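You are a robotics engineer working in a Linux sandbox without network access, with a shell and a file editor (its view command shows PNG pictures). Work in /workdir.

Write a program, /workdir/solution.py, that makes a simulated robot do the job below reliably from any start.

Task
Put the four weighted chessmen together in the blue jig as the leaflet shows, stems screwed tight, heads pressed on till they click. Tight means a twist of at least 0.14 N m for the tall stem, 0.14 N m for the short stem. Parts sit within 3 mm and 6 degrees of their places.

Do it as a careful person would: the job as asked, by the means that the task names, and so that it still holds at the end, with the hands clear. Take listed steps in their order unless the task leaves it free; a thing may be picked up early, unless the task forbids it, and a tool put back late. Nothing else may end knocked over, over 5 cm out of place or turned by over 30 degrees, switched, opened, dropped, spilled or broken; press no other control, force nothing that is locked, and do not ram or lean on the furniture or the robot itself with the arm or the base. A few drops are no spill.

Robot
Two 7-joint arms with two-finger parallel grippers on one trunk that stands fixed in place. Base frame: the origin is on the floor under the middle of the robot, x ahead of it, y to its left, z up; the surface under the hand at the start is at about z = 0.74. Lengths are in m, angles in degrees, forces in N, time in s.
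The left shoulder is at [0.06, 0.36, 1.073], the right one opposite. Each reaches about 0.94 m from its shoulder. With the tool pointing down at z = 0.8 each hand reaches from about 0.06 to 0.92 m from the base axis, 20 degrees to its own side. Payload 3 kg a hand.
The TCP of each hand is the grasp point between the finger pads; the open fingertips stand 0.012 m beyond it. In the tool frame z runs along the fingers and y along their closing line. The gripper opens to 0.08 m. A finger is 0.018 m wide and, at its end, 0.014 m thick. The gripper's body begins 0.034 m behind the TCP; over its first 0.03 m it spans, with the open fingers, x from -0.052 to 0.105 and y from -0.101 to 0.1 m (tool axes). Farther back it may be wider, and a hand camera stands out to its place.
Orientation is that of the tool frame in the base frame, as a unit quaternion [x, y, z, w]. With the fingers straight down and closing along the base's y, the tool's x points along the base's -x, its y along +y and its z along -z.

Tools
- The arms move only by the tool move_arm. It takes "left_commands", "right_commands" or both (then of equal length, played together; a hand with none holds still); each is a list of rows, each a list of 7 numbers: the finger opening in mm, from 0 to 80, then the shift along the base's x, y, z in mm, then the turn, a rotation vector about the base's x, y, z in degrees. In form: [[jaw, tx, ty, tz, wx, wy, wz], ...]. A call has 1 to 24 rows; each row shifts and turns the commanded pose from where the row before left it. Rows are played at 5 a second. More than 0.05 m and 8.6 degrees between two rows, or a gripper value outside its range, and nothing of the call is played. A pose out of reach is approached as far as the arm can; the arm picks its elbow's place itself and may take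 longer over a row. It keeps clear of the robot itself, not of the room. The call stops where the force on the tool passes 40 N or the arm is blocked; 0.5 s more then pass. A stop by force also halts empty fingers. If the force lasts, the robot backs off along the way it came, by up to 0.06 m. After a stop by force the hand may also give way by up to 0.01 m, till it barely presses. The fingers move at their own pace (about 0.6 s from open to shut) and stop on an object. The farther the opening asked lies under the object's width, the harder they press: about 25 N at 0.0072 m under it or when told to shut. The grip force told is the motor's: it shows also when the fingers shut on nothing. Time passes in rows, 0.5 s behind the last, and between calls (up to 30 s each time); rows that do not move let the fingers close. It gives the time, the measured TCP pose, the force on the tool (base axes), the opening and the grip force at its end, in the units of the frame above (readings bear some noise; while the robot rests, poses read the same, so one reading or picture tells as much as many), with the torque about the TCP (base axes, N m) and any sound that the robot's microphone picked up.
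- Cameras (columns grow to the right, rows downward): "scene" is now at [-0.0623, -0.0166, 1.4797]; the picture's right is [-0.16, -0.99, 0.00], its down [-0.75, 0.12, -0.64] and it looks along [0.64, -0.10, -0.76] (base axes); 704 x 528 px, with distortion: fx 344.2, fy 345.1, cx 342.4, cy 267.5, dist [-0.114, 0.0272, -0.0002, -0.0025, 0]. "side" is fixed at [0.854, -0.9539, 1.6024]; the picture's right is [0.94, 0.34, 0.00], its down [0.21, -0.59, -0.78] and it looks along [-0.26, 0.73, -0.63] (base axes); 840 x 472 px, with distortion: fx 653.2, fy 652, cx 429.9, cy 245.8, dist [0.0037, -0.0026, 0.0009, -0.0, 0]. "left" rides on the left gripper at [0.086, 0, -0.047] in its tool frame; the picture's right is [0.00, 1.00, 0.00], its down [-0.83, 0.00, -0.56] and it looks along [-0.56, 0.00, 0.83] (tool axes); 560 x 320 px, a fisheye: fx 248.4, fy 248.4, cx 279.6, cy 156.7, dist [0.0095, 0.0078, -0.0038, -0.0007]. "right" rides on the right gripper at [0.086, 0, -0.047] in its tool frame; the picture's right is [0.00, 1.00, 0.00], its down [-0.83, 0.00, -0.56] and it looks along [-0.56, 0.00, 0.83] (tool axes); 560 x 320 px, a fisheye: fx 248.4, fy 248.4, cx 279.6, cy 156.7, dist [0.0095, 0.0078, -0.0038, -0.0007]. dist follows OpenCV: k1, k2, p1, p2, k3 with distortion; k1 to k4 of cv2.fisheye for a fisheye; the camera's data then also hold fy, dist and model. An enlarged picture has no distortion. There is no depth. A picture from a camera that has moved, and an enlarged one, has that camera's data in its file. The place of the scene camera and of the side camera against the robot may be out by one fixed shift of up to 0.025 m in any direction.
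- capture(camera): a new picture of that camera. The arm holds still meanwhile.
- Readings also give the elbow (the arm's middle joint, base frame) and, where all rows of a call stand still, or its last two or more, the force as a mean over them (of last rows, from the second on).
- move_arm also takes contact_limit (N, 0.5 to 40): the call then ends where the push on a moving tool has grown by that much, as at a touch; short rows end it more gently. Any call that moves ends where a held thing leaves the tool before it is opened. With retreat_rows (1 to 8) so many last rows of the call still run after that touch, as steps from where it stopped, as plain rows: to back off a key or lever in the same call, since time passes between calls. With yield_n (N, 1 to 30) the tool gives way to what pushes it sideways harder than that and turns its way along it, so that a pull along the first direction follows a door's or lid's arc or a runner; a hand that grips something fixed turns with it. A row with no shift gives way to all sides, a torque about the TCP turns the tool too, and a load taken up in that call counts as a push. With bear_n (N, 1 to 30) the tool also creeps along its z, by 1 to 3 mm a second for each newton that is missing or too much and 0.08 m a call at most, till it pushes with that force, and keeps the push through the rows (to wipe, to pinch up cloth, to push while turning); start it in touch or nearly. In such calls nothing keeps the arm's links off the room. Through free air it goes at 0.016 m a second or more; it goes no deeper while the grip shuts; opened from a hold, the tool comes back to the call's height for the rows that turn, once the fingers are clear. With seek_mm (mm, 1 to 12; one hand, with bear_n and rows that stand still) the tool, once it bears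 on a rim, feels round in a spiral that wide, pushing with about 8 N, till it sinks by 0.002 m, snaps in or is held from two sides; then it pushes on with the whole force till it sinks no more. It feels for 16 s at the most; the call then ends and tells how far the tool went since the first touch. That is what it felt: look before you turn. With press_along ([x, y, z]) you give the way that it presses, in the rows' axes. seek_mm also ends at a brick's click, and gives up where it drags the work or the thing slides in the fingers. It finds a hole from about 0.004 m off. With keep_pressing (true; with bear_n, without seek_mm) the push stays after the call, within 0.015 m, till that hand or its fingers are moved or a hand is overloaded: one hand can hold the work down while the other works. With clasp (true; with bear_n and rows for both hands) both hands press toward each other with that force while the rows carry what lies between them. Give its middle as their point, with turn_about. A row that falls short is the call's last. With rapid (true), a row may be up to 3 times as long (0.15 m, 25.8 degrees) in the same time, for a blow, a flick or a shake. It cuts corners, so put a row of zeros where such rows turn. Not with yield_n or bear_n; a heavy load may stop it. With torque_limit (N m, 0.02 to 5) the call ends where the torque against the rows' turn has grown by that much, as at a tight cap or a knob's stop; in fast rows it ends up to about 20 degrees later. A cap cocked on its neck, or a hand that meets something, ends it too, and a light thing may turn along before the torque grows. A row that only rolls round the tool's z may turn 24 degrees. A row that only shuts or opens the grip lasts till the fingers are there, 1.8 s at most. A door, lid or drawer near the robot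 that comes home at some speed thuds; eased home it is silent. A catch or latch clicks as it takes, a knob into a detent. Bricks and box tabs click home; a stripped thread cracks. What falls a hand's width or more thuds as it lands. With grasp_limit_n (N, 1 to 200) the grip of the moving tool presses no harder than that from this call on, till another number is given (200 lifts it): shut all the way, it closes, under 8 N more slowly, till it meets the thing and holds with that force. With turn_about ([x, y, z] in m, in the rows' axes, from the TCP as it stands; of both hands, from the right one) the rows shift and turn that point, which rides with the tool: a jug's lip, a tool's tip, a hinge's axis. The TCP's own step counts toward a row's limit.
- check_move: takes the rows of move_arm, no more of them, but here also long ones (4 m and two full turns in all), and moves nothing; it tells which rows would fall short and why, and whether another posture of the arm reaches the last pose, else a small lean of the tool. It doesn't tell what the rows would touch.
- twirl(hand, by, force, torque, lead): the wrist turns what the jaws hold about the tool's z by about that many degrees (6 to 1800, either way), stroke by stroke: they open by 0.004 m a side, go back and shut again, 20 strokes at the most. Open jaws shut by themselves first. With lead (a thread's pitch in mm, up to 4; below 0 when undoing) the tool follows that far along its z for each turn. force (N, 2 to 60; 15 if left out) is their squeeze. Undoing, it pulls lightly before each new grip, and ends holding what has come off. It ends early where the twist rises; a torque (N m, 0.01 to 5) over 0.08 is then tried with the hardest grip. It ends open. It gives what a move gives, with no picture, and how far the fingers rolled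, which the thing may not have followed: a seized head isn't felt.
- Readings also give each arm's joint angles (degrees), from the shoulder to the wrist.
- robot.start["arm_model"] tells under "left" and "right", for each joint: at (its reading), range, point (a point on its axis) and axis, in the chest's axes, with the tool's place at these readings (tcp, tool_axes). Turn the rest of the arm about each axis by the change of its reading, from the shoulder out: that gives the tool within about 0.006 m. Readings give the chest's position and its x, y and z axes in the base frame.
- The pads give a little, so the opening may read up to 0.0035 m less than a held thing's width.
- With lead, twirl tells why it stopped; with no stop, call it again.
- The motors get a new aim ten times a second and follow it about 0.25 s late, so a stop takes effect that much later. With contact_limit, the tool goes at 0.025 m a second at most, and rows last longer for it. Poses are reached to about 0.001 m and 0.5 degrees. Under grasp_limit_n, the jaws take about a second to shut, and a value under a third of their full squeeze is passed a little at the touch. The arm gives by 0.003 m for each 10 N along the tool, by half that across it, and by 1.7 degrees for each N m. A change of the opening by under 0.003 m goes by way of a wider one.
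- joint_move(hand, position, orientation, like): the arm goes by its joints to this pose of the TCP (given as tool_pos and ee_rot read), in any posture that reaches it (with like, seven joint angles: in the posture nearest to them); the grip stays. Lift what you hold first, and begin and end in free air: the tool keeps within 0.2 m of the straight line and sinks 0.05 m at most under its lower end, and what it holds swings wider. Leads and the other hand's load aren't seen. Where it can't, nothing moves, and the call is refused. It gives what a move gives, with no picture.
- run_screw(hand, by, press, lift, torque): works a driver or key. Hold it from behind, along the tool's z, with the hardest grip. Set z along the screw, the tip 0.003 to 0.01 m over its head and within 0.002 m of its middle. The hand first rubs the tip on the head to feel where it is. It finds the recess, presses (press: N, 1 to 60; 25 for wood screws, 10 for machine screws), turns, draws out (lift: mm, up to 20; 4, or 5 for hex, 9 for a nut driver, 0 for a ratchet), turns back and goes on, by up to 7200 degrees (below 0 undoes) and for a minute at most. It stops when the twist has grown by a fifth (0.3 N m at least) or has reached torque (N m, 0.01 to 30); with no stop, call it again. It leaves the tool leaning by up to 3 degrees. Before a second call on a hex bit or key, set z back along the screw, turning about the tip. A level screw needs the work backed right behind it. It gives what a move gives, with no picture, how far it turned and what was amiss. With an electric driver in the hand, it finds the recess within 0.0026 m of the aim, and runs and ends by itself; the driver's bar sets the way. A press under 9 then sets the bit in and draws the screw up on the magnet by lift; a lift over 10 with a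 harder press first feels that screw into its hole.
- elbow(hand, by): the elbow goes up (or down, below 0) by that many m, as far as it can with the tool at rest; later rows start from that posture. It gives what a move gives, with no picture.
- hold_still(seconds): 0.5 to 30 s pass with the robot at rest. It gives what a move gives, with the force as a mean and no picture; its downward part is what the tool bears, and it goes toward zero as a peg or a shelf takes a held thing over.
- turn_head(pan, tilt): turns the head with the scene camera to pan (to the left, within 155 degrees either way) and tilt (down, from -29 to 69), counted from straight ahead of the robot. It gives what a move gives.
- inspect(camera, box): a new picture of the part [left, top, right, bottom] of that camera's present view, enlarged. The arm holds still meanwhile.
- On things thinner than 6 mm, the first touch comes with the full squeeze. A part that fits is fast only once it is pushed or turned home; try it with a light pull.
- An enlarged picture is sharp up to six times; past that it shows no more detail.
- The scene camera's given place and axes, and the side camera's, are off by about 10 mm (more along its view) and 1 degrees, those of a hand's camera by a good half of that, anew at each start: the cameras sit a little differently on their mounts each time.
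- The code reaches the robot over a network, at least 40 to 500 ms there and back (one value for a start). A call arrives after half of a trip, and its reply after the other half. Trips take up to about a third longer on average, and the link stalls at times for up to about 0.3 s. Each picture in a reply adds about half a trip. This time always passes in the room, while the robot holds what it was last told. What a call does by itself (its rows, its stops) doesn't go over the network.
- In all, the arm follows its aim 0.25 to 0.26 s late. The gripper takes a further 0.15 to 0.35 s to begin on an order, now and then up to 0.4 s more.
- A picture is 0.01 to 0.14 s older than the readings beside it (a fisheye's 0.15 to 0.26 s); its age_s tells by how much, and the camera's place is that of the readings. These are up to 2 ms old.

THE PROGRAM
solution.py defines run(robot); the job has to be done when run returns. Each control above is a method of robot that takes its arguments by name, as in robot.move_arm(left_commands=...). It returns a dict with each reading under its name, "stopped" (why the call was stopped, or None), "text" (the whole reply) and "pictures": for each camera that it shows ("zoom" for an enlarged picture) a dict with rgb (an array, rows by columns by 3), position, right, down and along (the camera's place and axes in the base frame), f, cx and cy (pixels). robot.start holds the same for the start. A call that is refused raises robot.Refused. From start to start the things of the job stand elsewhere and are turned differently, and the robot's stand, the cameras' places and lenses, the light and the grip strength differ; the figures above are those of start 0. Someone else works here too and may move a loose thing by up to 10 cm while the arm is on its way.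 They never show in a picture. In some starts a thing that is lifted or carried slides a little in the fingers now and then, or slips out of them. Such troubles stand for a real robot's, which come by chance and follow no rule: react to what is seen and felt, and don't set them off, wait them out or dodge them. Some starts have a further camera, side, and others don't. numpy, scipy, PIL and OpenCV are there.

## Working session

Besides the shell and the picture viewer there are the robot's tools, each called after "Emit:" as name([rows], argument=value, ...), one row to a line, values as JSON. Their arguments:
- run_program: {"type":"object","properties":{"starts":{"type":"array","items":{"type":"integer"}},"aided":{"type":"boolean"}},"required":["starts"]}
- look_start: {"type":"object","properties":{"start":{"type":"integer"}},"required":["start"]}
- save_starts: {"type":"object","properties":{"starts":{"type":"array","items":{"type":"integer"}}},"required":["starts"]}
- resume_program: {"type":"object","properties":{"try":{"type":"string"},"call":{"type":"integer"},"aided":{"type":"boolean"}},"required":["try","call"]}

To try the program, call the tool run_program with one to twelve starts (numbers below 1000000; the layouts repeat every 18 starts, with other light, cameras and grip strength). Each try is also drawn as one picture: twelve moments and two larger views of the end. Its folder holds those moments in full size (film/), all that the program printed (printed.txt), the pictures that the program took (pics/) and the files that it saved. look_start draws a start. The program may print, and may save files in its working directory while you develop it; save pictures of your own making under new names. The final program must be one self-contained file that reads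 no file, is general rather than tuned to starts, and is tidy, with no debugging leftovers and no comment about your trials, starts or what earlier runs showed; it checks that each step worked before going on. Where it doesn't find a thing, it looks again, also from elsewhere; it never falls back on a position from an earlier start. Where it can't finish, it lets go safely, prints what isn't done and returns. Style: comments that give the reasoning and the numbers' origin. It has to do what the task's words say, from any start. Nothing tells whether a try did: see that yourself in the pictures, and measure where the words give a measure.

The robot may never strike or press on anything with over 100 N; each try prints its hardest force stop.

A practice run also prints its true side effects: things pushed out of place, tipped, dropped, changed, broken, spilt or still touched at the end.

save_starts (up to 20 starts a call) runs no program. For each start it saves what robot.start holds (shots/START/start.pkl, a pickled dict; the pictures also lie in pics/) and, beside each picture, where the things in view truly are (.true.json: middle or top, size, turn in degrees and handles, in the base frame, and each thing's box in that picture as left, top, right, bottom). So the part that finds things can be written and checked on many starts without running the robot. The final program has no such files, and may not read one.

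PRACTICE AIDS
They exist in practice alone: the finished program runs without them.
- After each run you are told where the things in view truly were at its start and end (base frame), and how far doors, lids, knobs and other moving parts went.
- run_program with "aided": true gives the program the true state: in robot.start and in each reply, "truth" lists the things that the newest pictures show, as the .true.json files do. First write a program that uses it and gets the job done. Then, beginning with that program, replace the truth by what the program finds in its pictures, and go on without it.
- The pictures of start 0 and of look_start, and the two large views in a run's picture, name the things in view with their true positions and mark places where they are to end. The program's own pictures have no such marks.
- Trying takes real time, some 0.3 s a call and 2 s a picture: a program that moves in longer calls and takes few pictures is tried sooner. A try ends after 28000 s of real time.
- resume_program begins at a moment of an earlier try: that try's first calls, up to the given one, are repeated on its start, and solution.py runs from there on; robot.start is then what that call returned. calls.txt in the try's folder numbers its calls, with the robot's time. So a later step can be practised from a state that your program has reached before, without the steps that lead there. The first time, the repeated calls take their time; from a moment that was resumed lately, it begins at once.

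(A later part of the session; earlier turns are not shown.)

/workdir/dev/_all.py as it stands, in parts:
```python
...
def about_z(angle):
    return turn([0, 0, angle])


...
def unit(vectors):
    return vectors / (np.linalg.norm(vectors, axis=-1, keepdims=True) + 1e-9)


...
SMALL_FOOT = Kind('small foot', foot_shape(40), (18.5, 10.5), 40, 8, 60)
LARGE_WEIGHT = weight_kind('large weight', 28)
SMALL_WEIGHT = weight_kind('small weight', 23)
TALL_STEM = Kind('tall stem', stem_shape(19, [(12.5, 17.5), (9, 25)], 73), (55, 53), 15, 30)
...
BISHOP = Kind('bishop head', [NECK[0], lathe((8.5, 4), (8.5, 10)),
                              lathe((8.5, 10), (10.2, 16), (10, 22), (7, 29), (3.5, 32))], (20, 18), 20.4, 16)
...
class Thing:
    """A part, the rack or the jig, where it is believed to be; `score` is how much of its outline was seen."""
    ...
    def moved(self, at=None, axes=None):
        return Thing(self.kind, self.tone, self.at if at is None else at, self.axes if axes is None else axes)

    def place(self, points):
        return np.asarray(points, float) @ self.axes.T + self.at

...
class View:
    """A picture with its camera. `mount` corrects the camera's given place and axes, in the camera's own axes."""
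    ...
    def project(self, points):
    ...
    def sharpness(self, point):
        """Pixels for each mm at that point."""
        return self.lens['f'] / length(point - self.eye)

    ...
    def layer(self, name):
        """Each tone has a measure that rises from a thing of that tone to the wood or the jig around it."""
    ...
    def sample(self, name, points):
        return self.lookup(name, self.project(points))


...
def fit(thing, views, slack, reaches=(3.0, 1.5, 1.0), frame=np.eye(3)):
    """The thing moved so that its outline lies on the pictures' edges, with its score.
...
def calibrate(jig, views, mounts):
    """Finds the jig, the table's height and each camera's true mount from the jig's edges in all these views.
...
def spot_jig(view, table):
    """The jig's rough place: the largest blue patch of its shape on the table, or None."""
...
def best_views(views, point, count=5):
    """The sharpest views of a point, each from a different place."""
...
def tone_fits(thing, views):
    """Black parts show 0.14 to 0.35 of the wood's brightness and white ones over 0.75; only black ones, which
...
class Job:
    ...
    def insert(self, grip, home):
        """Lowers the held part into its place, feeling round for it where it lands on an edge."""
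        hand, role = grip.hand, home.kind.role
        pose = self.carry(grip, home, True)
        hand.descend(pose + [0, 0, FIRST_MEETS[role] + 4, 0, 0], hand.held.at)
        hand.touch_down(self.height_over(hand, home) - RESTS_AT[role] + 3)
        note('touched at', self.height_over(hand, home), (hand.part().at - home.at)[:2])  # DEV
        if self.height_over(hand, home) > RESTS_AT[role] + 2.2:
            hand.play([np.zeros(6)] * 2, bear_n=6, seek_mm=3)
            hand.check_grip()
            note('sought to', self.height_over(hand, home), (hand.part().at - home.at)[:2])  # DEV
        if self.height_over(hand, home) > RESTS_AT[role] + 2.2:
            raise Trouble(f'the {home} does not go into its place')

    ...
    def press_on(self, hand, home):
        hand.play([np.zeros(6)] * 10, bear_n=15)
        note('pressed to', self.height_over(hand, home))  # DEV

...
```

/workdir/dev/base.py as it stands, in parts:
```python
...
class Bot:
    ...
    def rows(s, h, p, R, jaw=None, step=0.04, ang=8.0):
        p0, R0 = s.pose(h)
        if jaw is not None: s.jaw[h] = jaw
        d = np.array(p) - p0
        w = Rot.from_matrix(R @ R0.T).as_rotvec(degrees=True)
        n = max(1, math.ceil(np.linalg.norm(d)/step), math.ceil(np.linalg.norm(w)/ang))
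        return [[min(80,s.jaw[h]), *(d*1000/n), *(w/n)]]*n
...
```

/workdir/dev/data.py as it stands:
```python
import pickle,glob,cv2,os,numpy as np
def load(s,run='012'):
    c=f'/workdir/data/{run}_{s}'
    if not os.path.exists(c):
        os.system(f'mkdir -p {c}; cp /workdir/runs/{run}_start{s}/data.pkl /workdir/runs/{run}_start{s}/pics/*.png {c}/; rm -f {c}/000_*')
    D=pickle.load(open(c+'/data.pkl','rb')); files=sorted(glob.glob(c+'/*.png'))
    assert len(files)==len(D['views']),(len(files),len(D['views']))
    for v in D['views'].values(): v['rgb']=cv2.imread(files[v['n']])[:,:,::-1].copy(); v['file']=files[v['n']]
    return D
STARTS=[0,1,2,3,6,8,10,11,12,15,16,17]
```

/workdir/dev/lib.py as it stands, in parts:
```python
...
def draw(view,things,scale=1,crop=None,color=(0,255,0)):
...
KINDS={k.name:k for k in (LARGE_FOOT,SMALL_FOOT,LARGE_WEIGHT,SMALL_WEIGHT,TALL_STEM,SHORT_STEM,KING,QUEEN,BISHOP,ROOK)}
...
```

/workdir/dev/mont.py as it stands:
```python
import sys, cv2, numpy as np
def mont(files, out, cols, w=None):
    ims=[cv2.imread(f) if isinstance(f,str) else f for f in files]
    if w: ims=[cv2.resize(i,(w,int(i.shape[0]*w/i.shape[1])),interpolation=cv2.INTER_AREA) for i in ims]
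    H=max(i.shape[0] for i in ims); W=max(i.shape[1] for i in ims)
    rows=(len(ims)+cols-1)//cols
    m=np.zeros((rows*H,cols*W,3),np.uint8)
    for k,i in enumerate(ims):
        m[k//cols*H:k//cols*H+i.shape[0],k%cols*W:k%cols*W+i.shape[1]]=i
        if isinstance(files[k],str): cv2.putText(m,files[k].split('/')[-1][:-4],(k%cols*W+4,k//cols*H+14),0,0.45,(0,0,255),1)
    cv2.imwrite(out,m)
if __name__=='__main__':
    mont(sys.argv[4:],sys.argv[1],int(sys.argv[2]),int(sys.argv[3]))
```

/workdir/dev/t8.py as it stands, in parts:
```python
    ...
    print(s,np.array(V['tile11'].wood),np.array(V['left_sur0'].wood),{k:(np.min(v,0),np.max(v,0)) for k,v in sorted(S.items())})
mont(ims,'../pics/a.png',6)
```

```bash
cd /workdir; grep -h 'touched\|sought\|pressed\|TROUBLE' data/013/{8,10,15}/log.txt | awk '{$1=""; printf "%s;", $0}' | sed 's/touched at/T/g; s/sought to/S/g; s/pressed to/P/g' | fold -w 220; echo; grep -B14 -A3 'TROUBLE king 0' data/013/10/log.txt | cut -c1-250; grep -B6 'TROUBLE queen 3' data/013/15/log.txt | cut -c1-250;  grep  'queen head' data/013/15/log.txt | grep -v stock | cut -c1-250
```

```text
 T -0.36 [0.4 0.9]; T 4.36 [ 0.2 -0.6]; S -0.74 [0.9 0.1]; T 4.83 [0.1 0.2]; S 0.63 [2. 1.5]; T 0.19 [1.1 0.5]; T 0.09 [0. 1.2]; T -0.1 [ 0.2 -0.6]; T -0.11 [-0.2 -0. ]; T 0.4 [0.6 0. ]; T 6.07 [0.2 0.3]; T 4.9 [0.5 0.1]
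; T 6.57 [0.4 0. ]; T 7.09 [-0.4 0.1]; T 5.9 [0.3 0.1]; P -0.5; TROUBLE bishop 3 no white bishop head is to be seen; TROUBLE bishop 3 no white bishop head is to be seen; TROUBLE bishop 3 no white bishop head is to be see
n; TROUBLE bishop 3 no white bishop head is to be seen; TROUBLE bishop 3 no white bishop head is to be seen; TROUBLE rook 0 there is no room to put the black small foot down; T 0.02 [ 0.6 -0.4]; T 2.85 [ 0.3 -1.2]; S -0.
15 [ 0.5 -1.4]; T -0.16 [ 0.4 -0.2]; T 3.24 [-0.1 -0.6]; S 3.33 [ 0.7 -0.9]; TROUBLE king 0 the white large foot does not go into its place; T -0.06 [ 0. -0.5]; T 18.29 [0.6 0.7]; S 0.49 [-1.3 0.2]; T -0.11 [ 0. -0.8]; T
 -0.31 [-0.3 0.4]; T -0.01 [ 0.1 -0.7]; T 5.37 [-0.1 0.3]; T 5.99 [0.2 0.2]; T 5.98 [1.3 0.3]; T 5.8 [0.5 1. ]; T 5.89 [ 0.2 -0.4]; P -0.11; T 5.99 [-0.2 -0.4]; P -0.61; T 5.52 [ 0.6 -1. ]; P -0.48; T 5.6 [0. 0.3]; P -0.
5; T 5.25 [-0.6 -0. ]; S 0.25 [1.6 0.5]; T 5.16 [-0. 0.3]; S -0.14 [2.2 0.2]; T 0.5 [-0.3 -0.7]; T 0.04 [ 0.3 -0.8]; T -0.21 [0.1 0.6]; T 0.2 [ 0.2 -1. ]; T 0.29 [-0.2 -0.2]; T 0.1 [-0.4 -0.2]; T 8.78 [ 0.1 -0. ]; S 7.28
 [-1.4 -1.3]; T 6.09 [0.1 0.6]; T 6.17 [0.8 0.5]; T 5.69 [0.1 0.5]; T 6.91 [ 0.2 -0.1]; S 2.1 [ 0.7 -0.7]; P 0.6; T 6.2 [0.2 0.1]; P -0.4; TROUBLE queen 3 no hand can bring the black queen head to its place; T 5.73 [ 0.2
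 -0.3]; P -0.57; T 5.5 [-0.3 -0.7]; P -1.1;
 402.0 gripped white large foot width 46.0 opening 45.4
 403.6   . l [ 673.   399.4  770.3 -113.3    0. ] F [-0.4  0.5 -0.2] Tz 0.0 o 45.4 q [  12.  111. -107.] 
 406.8   . l [594.5 163.7 782.4 -90.2   0.1] F [ 0.2 -0.3 -0.5] Tz 0.0 o 44.8 q [  9. 121. -63.] 
 407.8   . l [594.4 163.4 782.5 -90.2   0.1] F [-0.6 -0.1 -0.3] Tz -0.02 o 44.8 q [  9. 121. -63.] 
 407.8 in hand white large foot pic 88 score 0.65 moved [ 0.1 -0.3  2.6] [-0.1 -0.4  0. ] true-found [-0.2  0.5 -0.8] yaw 0 tilt 1
 408.9   . l [592.8 164.4 782.2 -89.8   0.1] F [ 0.2  0.8 -0.2] Tz 0.0 o 44.8 q [  9. 122. -62.] 
 409.7   . l [593.  164.4 782.3 -89.7   0.1] F [ 0.   0.2 -0.5] Tz 0.0 o 44.8 q [  9. 122. -62.] 
 410.4   . l [593.7 164.4 781.9 -89.8   0.1] F [ 0.2 -0.1 -0.4] Tz -0.01 o 44.8 q [  9. 122. -62.] 
 411.2   . l [594.3 164.3 778.6 -89.7   0.2] F [ 0.8 -0.4 -0.2] Tz -0.01 o 44.8 q [  9. 121. -62.] 
 412.0   . l [593.6 164.3 777.  -89.8   0.2] F [-0.4  0.9  0.4] Tz -0.01 o 44.8 q [  9. 121. -62.] 
 413.7   . l [593.6 164.  770.8 -89.8   0.2] F [0.9 0.4 1.4] Tz 0.0 o 44.8 q [  9. 121. -62.] ["stopped in row 6 (left hand): the force on the tool changed by as much as was asked; the commanded pose now lies on the row's line, as far along as th"]
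 413.7 touched at 3.24 [-0.1 -0.6]
 422.4   . l [594.4 163.5 770.9 -89.8  -0.3] F [-1.  -1.6  1.8] Tz 0.02 o 44.8 q [  9. 121. -62.] ['the left tool went since the first touch: [0.0006, 0.0, 0.0]', 'stopped in row 2 (left hand): it sank and bears again, or is held from two sides; the 
 422.4 sought to 3.33 [ 0.7 -0.9]
 422.4 TROUBLE king 0 the white large foot does not go into its place
 423.8   . l [594.8 163.7 782.3 -89.7  -0.3] F [0.2 0.3 0.1] Tz 0.02 o 44.8 q [  9. 121. -62.] 
 425.8   . l [600.8 288.5 780.4 -89.9   0.2] F [1.1 0.4 0.1] Tz 0.0 o 44.8 q [  9. 126. -75.] 
 426.9   . l [600.8 288.6 780.2 -89.8   0.3] F [-0.1  0.1 -0.5] Tz 0.01 o 44.8 q [  9. 126. -75.] 
1388.0   . r [ 594.5 -186.8  833.2   89.8    0.5] F [-0.6  0.7  0.4] Tz 0.02 o 35.0 q [ 35. 124. -52.] 
1389.2   . r [ 593.5 -187.9  857.2   89.8    0.6] F [ 0.1 -0.1 -0.5] Tz -0.01 o 35.0 q [ 38. 124. -54.] 
1390.1   . r [ 594.2 -188.3  880.3   89.8    0.5] F [1.  0.6 0.7] Tz 0.0 o 35.0 q [ 40. 124. -56.] 
1391.2   . r [ 593.4 -185.8  910.1   89.8   -0. ] F [0.2 0.4 0.4] Tz 0.01 o 35.0 q [ 42. 124. -58.] 
1392.3   . r [ 593.6 -186.1  910.    89.8   -0. ] F [-0.2 -0.3  0. ] Tz -0.01 o 35.0 q [ 42. 124. -58.] 
1392.3 placed white bishop head pic 142 score 0.55 moved [-0.2 -0.8  1.4] [-0.4  0.4  0. ] true-found [ 0.1  0.  -1.3] yaw -55 tilt 0
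1392.3 TROUBLE queen 3 no hand can bring the black queen head to its place
1392.3 TROUBLE queen 3 no hand can bring the black queen head to its place
1438.4 move black queen head [769.   -2.4 749.5] left [797.2  -5.1 755.3  -5.5  16. ] cost 187.56 to [720.  120.  749.9] 82.0
1468.1 locate black queen head pic 163 score 0.81 moved [ 0.6 -0.5  0.4] [ 1.3 -3.   0.8] true-found [-0.9 -0.6 -0.1] yaw -14 tilt 82
1477.9 gripped black queen head width 27.99 opening 26.5
1487.0 in hand black queen head pic 165 score 0.78 moved [ 0.4 -0.3 -0.5] [-0.   2.1 -0.2] true-found [ 1.4 -0.  -0.4] yaw -20 tilt 84
1499.1 move black queen head [719.7 119.  749.9] left [694.3 128.  756.4 340.3  22. ] cost 132.0 to [720.  120.  739.9] 0.0
1517.4 locate black queen head pic 168 score 0.94 moved [ 2.4 -1.6  0.4] [0.9 0.2 1.1] true-found [-0.7  0.2 -0.6] yaw -20 tilt 81
1529.0 gripped black queen head width 28.0 opening 26.5
1536.1 in hand black queen head pic 170 score 0.79 moved [ 1.2  0.2 -0.7] [ 0.  -0.3  0.1] true-found [ 0.6  0.1 -1.3] yaw 22 tilt 0
1542.0 move black queen head [719.8 119.6 739.9] left [719.8 119.6 765.9 284.8   0. ] cost 0.0 to [ 593.9 -111.3  833.9] 0.0
1554.1 locate black queen head pic 173 score 0.85 moved [ 0.6 -0.2  0. ] [ 0.1 -0.  -1.2] true-found [-0.3 -0.3 -0.4] yaw -22 tilt 0
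1564.5 gripped black queen head width 28.0 opening 26.3
1570.8 in hand black queen head pic 175 score 0.57 moved [ 0.4 -0.5 -0.7] [ 0.1 -0.  -0. ] true-found [ 0.1 -0.5 -0.4] yaw -20 tilt 0
1587.9 placed black queen head pic 177 score 0.73 moved [0.  0.5 1.1] [ 1.4  1.1 -3.7] true-found [ 0.1 -1.2 -1.5] yaw -16 tilt 0
```

```bash
cd /workdir; grep -c crack data/013/*/log.txt; grep -h heard data/013/*/log.txt | sed 's/.*heard/heard/' | sort | uniq -c; grep -h 'stock' data/013/8/log.txt | head -4 | sed 's/stock.*missing/missing/'; grep -h -m1 stock data/013/15/log.txt | grep -o "black queen[^']*"; grep -h jig data/013/*/log.txt | cut -c1-50; ls data/013/8/pics | sed -n '38,48p'
cat > dev/rp.py <<'E'
from lib import *
import pickle,glob,os
def replay(run,s):
    d=f'/workdir/data/{run}/{s}'; D=pickle.load(open(d+'/data.pkl','rb'))
    files=[f for f in sorted(glob.glob(d+'/pics/*.png')) if not os.path.basename(f).startswith('000_')]
    assert len(files)==len(D['pics']),(len(files),len(D['pics']))
    D['files']=files
    if 'mounts' not in D:
        m={c:np.zeros(6) for c in ('scene','left','right')}; D['mounts']=m
        n=next(i for i,p in enumerate(D['pics']) if i>12 and p['camera']=='scene')
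        V=[view(D,i+1) for i in range(n)]; V=[v for i,v in enumerate(V) if i<9 or v.lens.get('model')=='fisheye']
        j=calibrate(spot_jig(V[0],740),V[1:],m); D['jig']=(j.at,j.axes); pickle.dump(D,open(d+'/data.pkl','wb'))
    return D
def view(D,n):
    p=dict(D['pics'][n-1]); p['rgb']=cv2.imread(D['files'][n-1])[:,:,::-1].copy(); return View(p,p['camera'],D['mounts'][p['camera']])
def thing_of(f,which='found'): return Thing(KINDS[f['kind']],f['tone'],*f[which][:2])
E
cd dev; OMP_NUM_THREADS=1 python3 - <<'E'
from rp import *
D=replay('013',8); print([(i+1,p['camera'][0],p.get('model','z')[0] if p.get('model') else 'z') for i,p in enumerate(D['pics'][:60])])
ims=[view(D,i+1).lens['rgb'][:,:,::-1] for i,p in enumerate(D['pics'][:62]) if i>33 and not p.get('model')][:8]
mont(ims,'../pics/a.png',4,380)
E
```

```text
data/013/0/log.txt:0
data/013/10/log.txt:0
data/013/15/log.txt:0
data/013/8/log.txt:0
      1 heard: snap', 'stopped in row 2 (right hand): it sank and bears again, or is held from two sides; the commanded pose is now the measured one']
     12 heard: snap']
 153.4 missing [('bishop head', 'white')] [array([ 710., -104.]), array([705., -47.]), array([701.,   9.]), array([ 715., -161.]), array([ 856., -581.])]
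 212.7 missing [('bishop head', 'white')] [array([ 710., -106.]), array([705., -48.]), array([ 714., -163.]), array([701.,   9.]), array([ 856., -581.])]
 265.3 missing [('bishop head', 'white')] [array([ 712., -106.]), array([702.,   9.]), array([707., -48.]), array([ 716., -163.]), array([ 855., -583.])]
1557.8 missing [('bishop head', 'white')] [array([ 710., -104.]), array([706., -47.]), array([ 715., -161.]), array([701.,   9.]), array([1002.,  250.]), array([ 856., -582.])]
black queen head [769.  -3. 748.] 80 0.73
 132.3 jig [594.  -49.3 740.4] 90.15 0.92 {'scene'
 124.4 jig [593.6  50.3 740.6] 90.0 0.88 {'scene':
 123.2 jig [ 594.  -149.3  739.9] 90.14 0.93 {'sce
 153.4 jig [ 593.7 -100.3  740.9] 89.86 0.91 {'sce
043_left.png
047_left.json
047_left.png
051_left.json
051_left.png
054_left.json
054_left.png
058_left.json
058_left.png
062_left.json
062_left.png
[(1, 's', 'r'), (2, 's', 'z'), (3, 's', 'z'), (4, 's', 'z'), (5, 's', 'z'), (6, 's', 'z'), (7, 's', 'z'), (8, 's', 'z'), (9, 's', 'z'), (10, 'l', 'f'), (11, 'l', 'f'), (12, 'l', 'f'), (13, 'l', 'f'), (14, 'l', 'f'), (15, 'l', 'f'), (16, 'l', 'f'), (17, 'l', 'f'), (18, 'l', 'f'), (19, 'l', 'f'), (20, 'l', 'f'), (21, 'l', 'f'), (22, 'l', 'f'), (23, 'r', 'f'), (24, 'r', 'f'), (25, 'r', 'f'), (26, 'r', 'f'), (27, 'r', 'f'), (28, 'r', 'f'), (29, 'r', 'f'), (30, 'r', 'f'), (31, 'r', 'f'), (32, 'r', 'f'), (33, 'r', 'f'), (34, 'r', 'f'), (35, 'r', 'f'), (36, 'r', 'f'), (37, 'r', 'z'), (38, 'r', 'f'), (39, 'r', 'z'), (40, 'l', 'f'), (41, 'l', 'z'), (42, 'r', 'f'), (43, 'r', 'z'), (44, 'r', 'f'), (45, 'r', 'z'), (46, 'r', 'f'), (47, 'r', 'z'), (48, 'r', 'f'), (49, 'r', 'z'), (50, 'r', 'f'), (51, 'r', 'z'), (52, 'l', 'f'), (53, 'l', 'z'), (54, 'r', 'f'), (55, 'r', 'z'), (56, 'r', 'f'), (57, 'r', 'z'), (58, 'l', 'f'), (59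, 'l', 'z'), (60, 'r', 'f')]
```

View /workdir/pics/a.png

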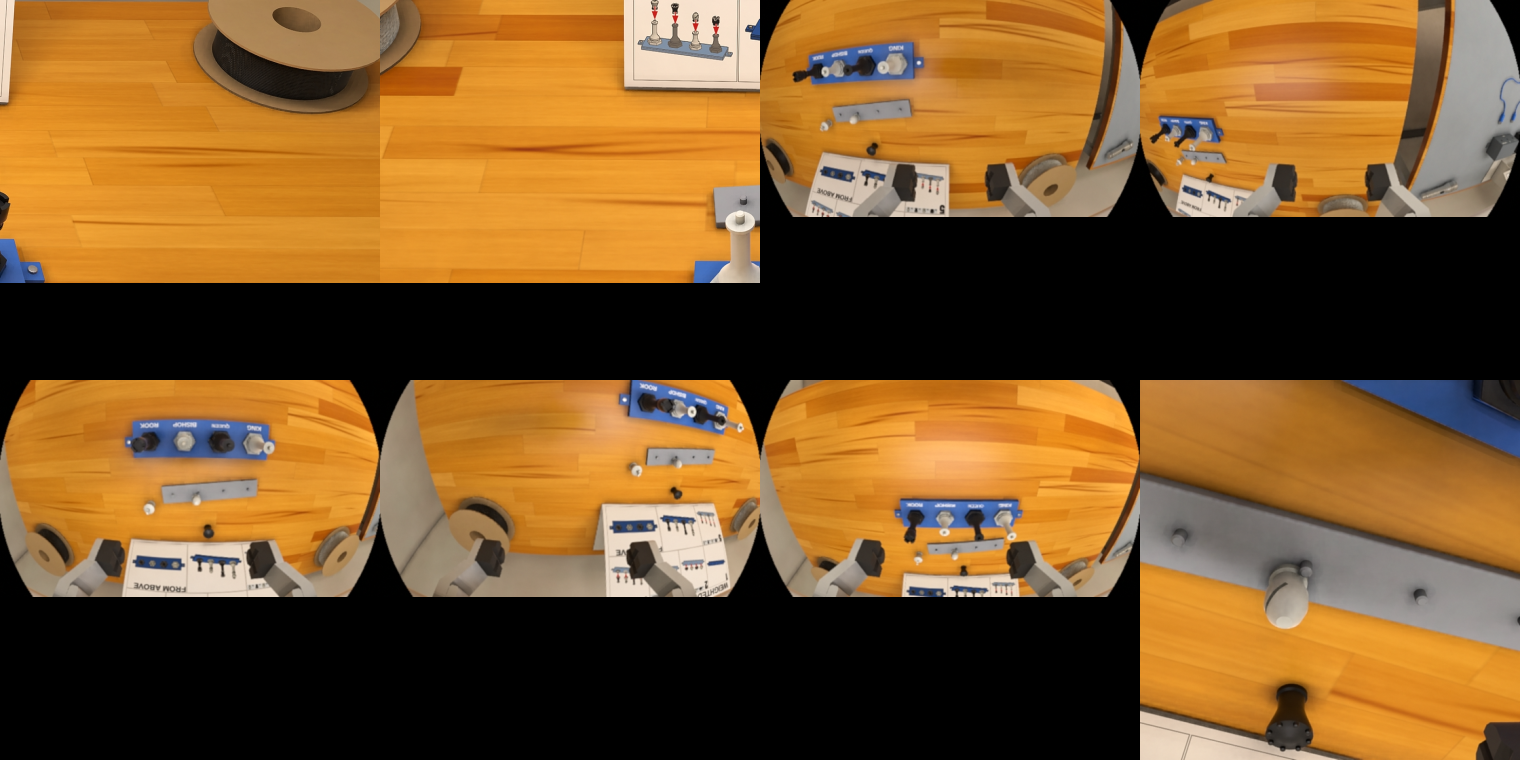

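```bash
cd /workdir/dev; sed -i "s|sorted(glob.glob(d+'/pics/\*.png'))|sorted(glob.glob(d+'/pics/*.png'),key=lambda f:int(os.path.basename(f).split('_')[0]))|" rp.py; cp ../runs/013_start8/data.pkl ../data/013/8/; cat > t11.py <<'E'
from rp import *
D=replay('013',8)
V=[view(D,i) for i in list(range(2,14))+list(range(23,27))]; C=[view(D,i) for i in range(37,66,2)]
b=Thing(BISHOP,'white',[725,-111,748.5],np.eye(3))
bv=best_views(V+C,b.centre); f=fit(b,bv,[3,3,.7,.3,.3,.1]); print(f.at,f.score,tone_fits(f,bv),[round(fit(f,[v],[1,1,.1,.1,.1,.1]).score,2) for v in bv])
ims=[cv2.resize(draw(v,[f],2,(f.centre,35)),(300,300)) for v in bv]
ims+=[cv2.resize(cv2.cvtColor(np.clip(cv2.getRectSubPix(v.layer('white'),(int(70*v.sharpness(f.at)),)*2,tuple(map(float,v.project(f.centre))))+100,0,255).astype(np.uint8),cv2.COLOR_GRAY2BGR),(300,300)) for v in bv]
for s in (0,10):
    D=replay('013',s)
    for f in D['fits']:
        if f['kind']=='bishop head' and (s==0 or f['tag']!='in hand'): v=view(D,f['n']); ims.append(cv2.resize(draw(v,[thing_of(f)]),(300,300)))
mont(ims,'../pics/a.png',5,300)
E
OMP_NUM_THREADS=1 python3 t11.py
```

```text
[ 724.3 -110.7  749.5] 0.3233613619494426 True [0.24, 0.37, 0.44, 0.41, 0.28]
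```

View /workdir/pics/a.png

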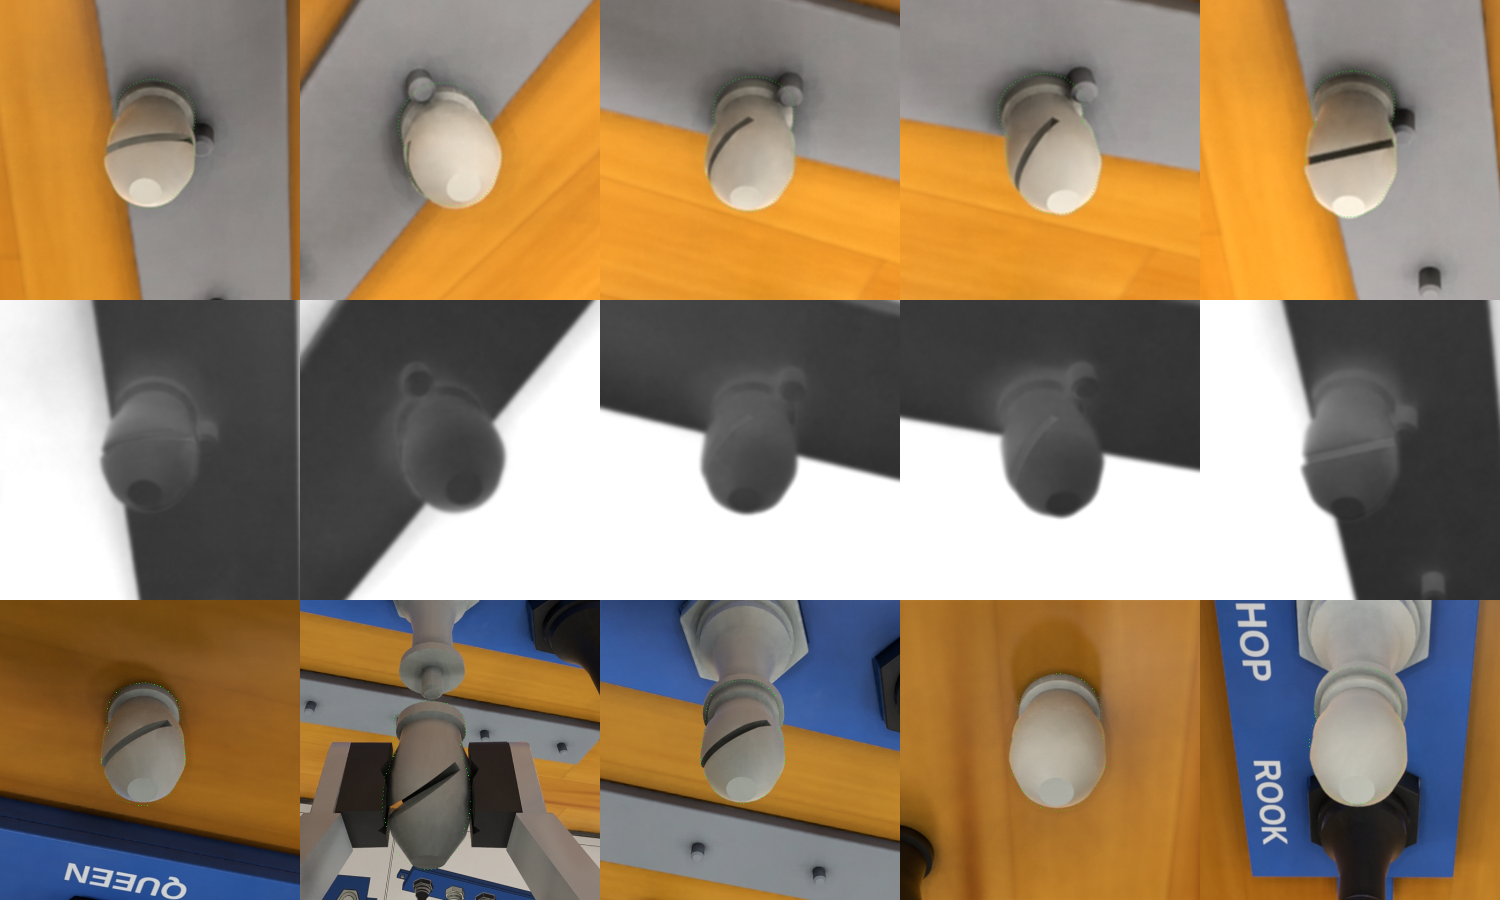

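```bash
cd /workdir/dev; cat > t12.py <<'E'
from rp import *
ims=[]; rows={k:[] for k in 'abcd'}
for s in (0,8,10,15):
    D=replay('013',s)
    for f in D['fits']:
        k='a' if f['kind']=='large weight' and f['tag']=='in hand' else 'b' if f['kind']=='small weight' and f['tag']=='placed' else 'c' if f['kind']=='queen head' and f['tag']!='in hand' and s!=15 else None
        if k: v=view(D,f['n']); rows[k].append(cv2.resize(draw(v,[thing_of(f,'guess')]),(300,300)))
mont(rows['a'][1:6]+rows['b'][1:6]+rows['c'][:5],'../pics/a.png',5,300)
E
OMP_NUM_THREADS=1 python3 t12.py
```

```text
(no output)
```

View /workdir/pics/a.png

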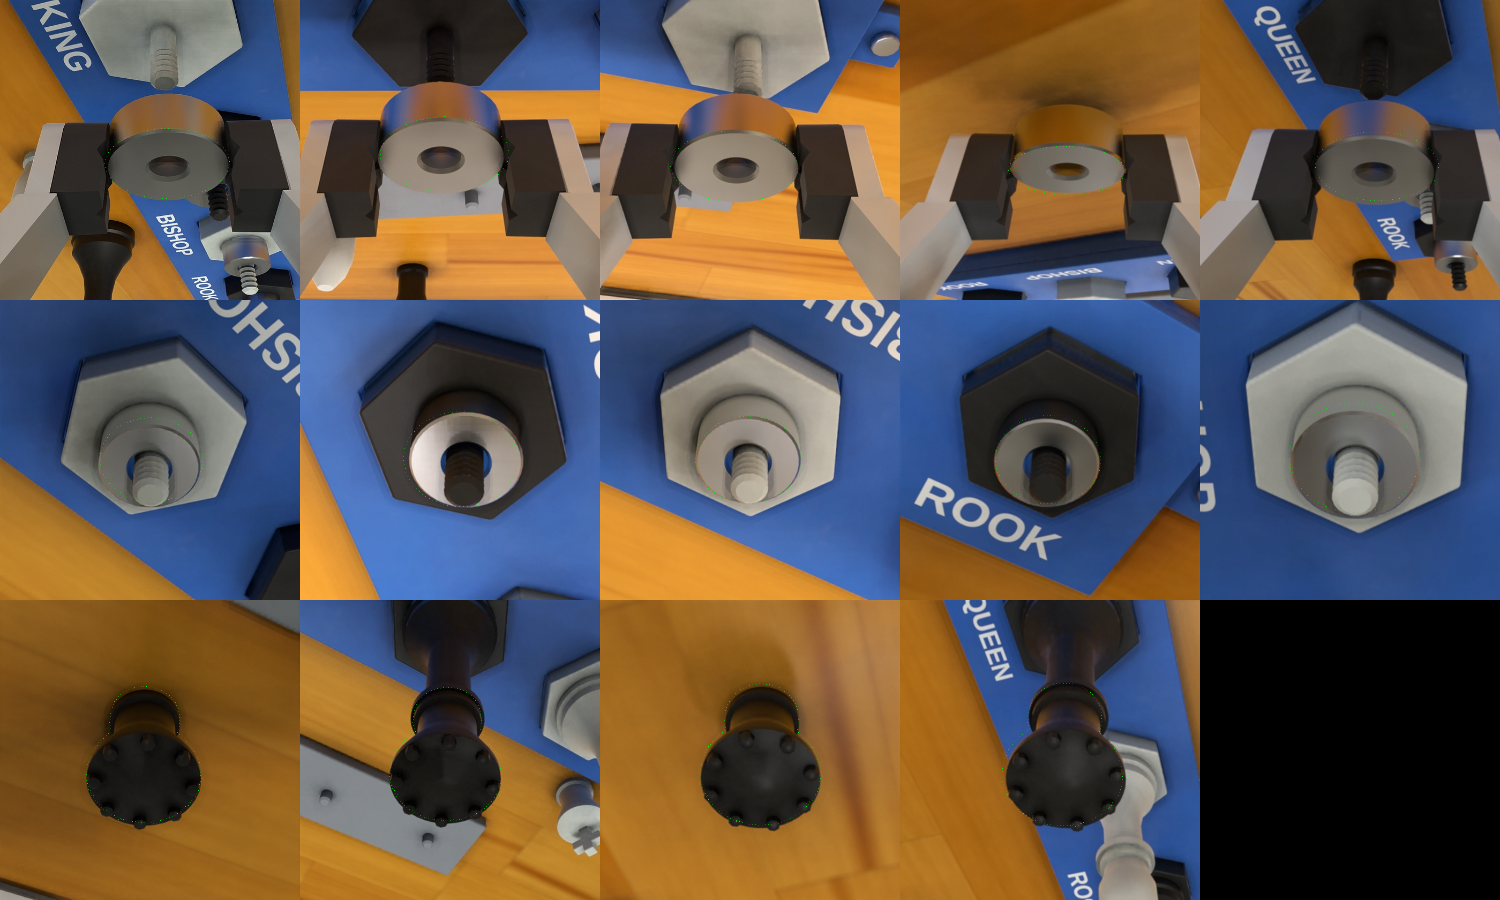

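```bash
cd /workdir/dev; cat > t13.py <<'E'
from rp import *
def radius(z): return np.interp(z,[0,3,4.2,10,16,22,29,32],[10,10,8.5,8.5,10.2,10,7,3.5])
th,z=np.meshgrid(np.arange(-180,180,1.),np.arange(32,4,-0.2))
P=np.stack([radius(z)*np.cos(np.radians(th)),radius(z)*np.sin(np.radians(th)),z],-1)
items=[]
D=replay('013',8); C=[view(D,i) for i in range(37,66,2)]; b=Thing(BISHOP,'white',[724.3,-110.7,749.3],about_z(-75))
items+=[(b,v) for v in best_views(C,b.centre)]
for s in (0,15):
    D=replay('013',s)
    for f in D['fits']:
        if f['kind']=='bishop head': t=thing_of(f); items.append((t.moved(axes=about_z(f['truth']['yaw'])),view(D,f['n'])))
ims=[]
for b,v in items:
    W=b.place(P); n=unit((P*[1,1,0])@b.axes.T); face=(n*unit(v.eye-W)).sum(-1)
    im=np.nan_to_num(v.sample('black',W))*(face>0.05); ims.append(cv2.cvtColor(np.clip(im,0,255).astype(np.uint8),cv2.COLOR_GRAY2BGR))
    for a in (90,180,270): ims[-1][::4,a]=(0,0,255)
    for zz in (12,17,22,27): ims[-1][int((32-zz)/.2),::6]=(0,255,0)
mont(ims,'../pics/a.png',3,500)
E
OMP_NUM_THREADS=1 python3 t13.py; python3 mont.py ../pics/b.png 3 500 ../runs/003_start0/pics/0{08,09,10}*.png
```

```text
[ WARN:0@0.009] global loadsave.cpp:275 findDecoder imread_('../runs/003_start0/pics/008*.png'): can't open/read file: check file path/integrity
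[ WARN:0@0.009] global loadsave.cpp:275 findDecoder imread_('../runs/003_start0/pics/009*.png'): can't open/read file: check file path/integrity
[ WARN:0@0.009] global loadsave.cpp:275 findDecoder imread_('../runs/003_start0/pics/010*.png'): can't open/read file: check file path/integrity
Traceback (most recent call last):
  File "/workdir/dev/mont.py", line 13, in <module>
    mont(sys.argv[4:],sys.argv[1],int(sys.argv[2]),int(sys.argv[3]))
    ~~~~^^^^^^^^^^^^^^^^^^^^^^^^^^^^^^^^^^^^^^^^^^^^^^^^^^^^^^^^^^^^
  File "/workdir/dev/mont.py", line 4, in mont
    if w: ims=[cv2.resize(i,(w,int(i.shape[0]*w/i.shape[1])),interpolation=cv2.INTER_AREA) for i in ims]
                                   ^^^^^^^
AttributeError: 'NoneType' object has no attribute 'shape'
```

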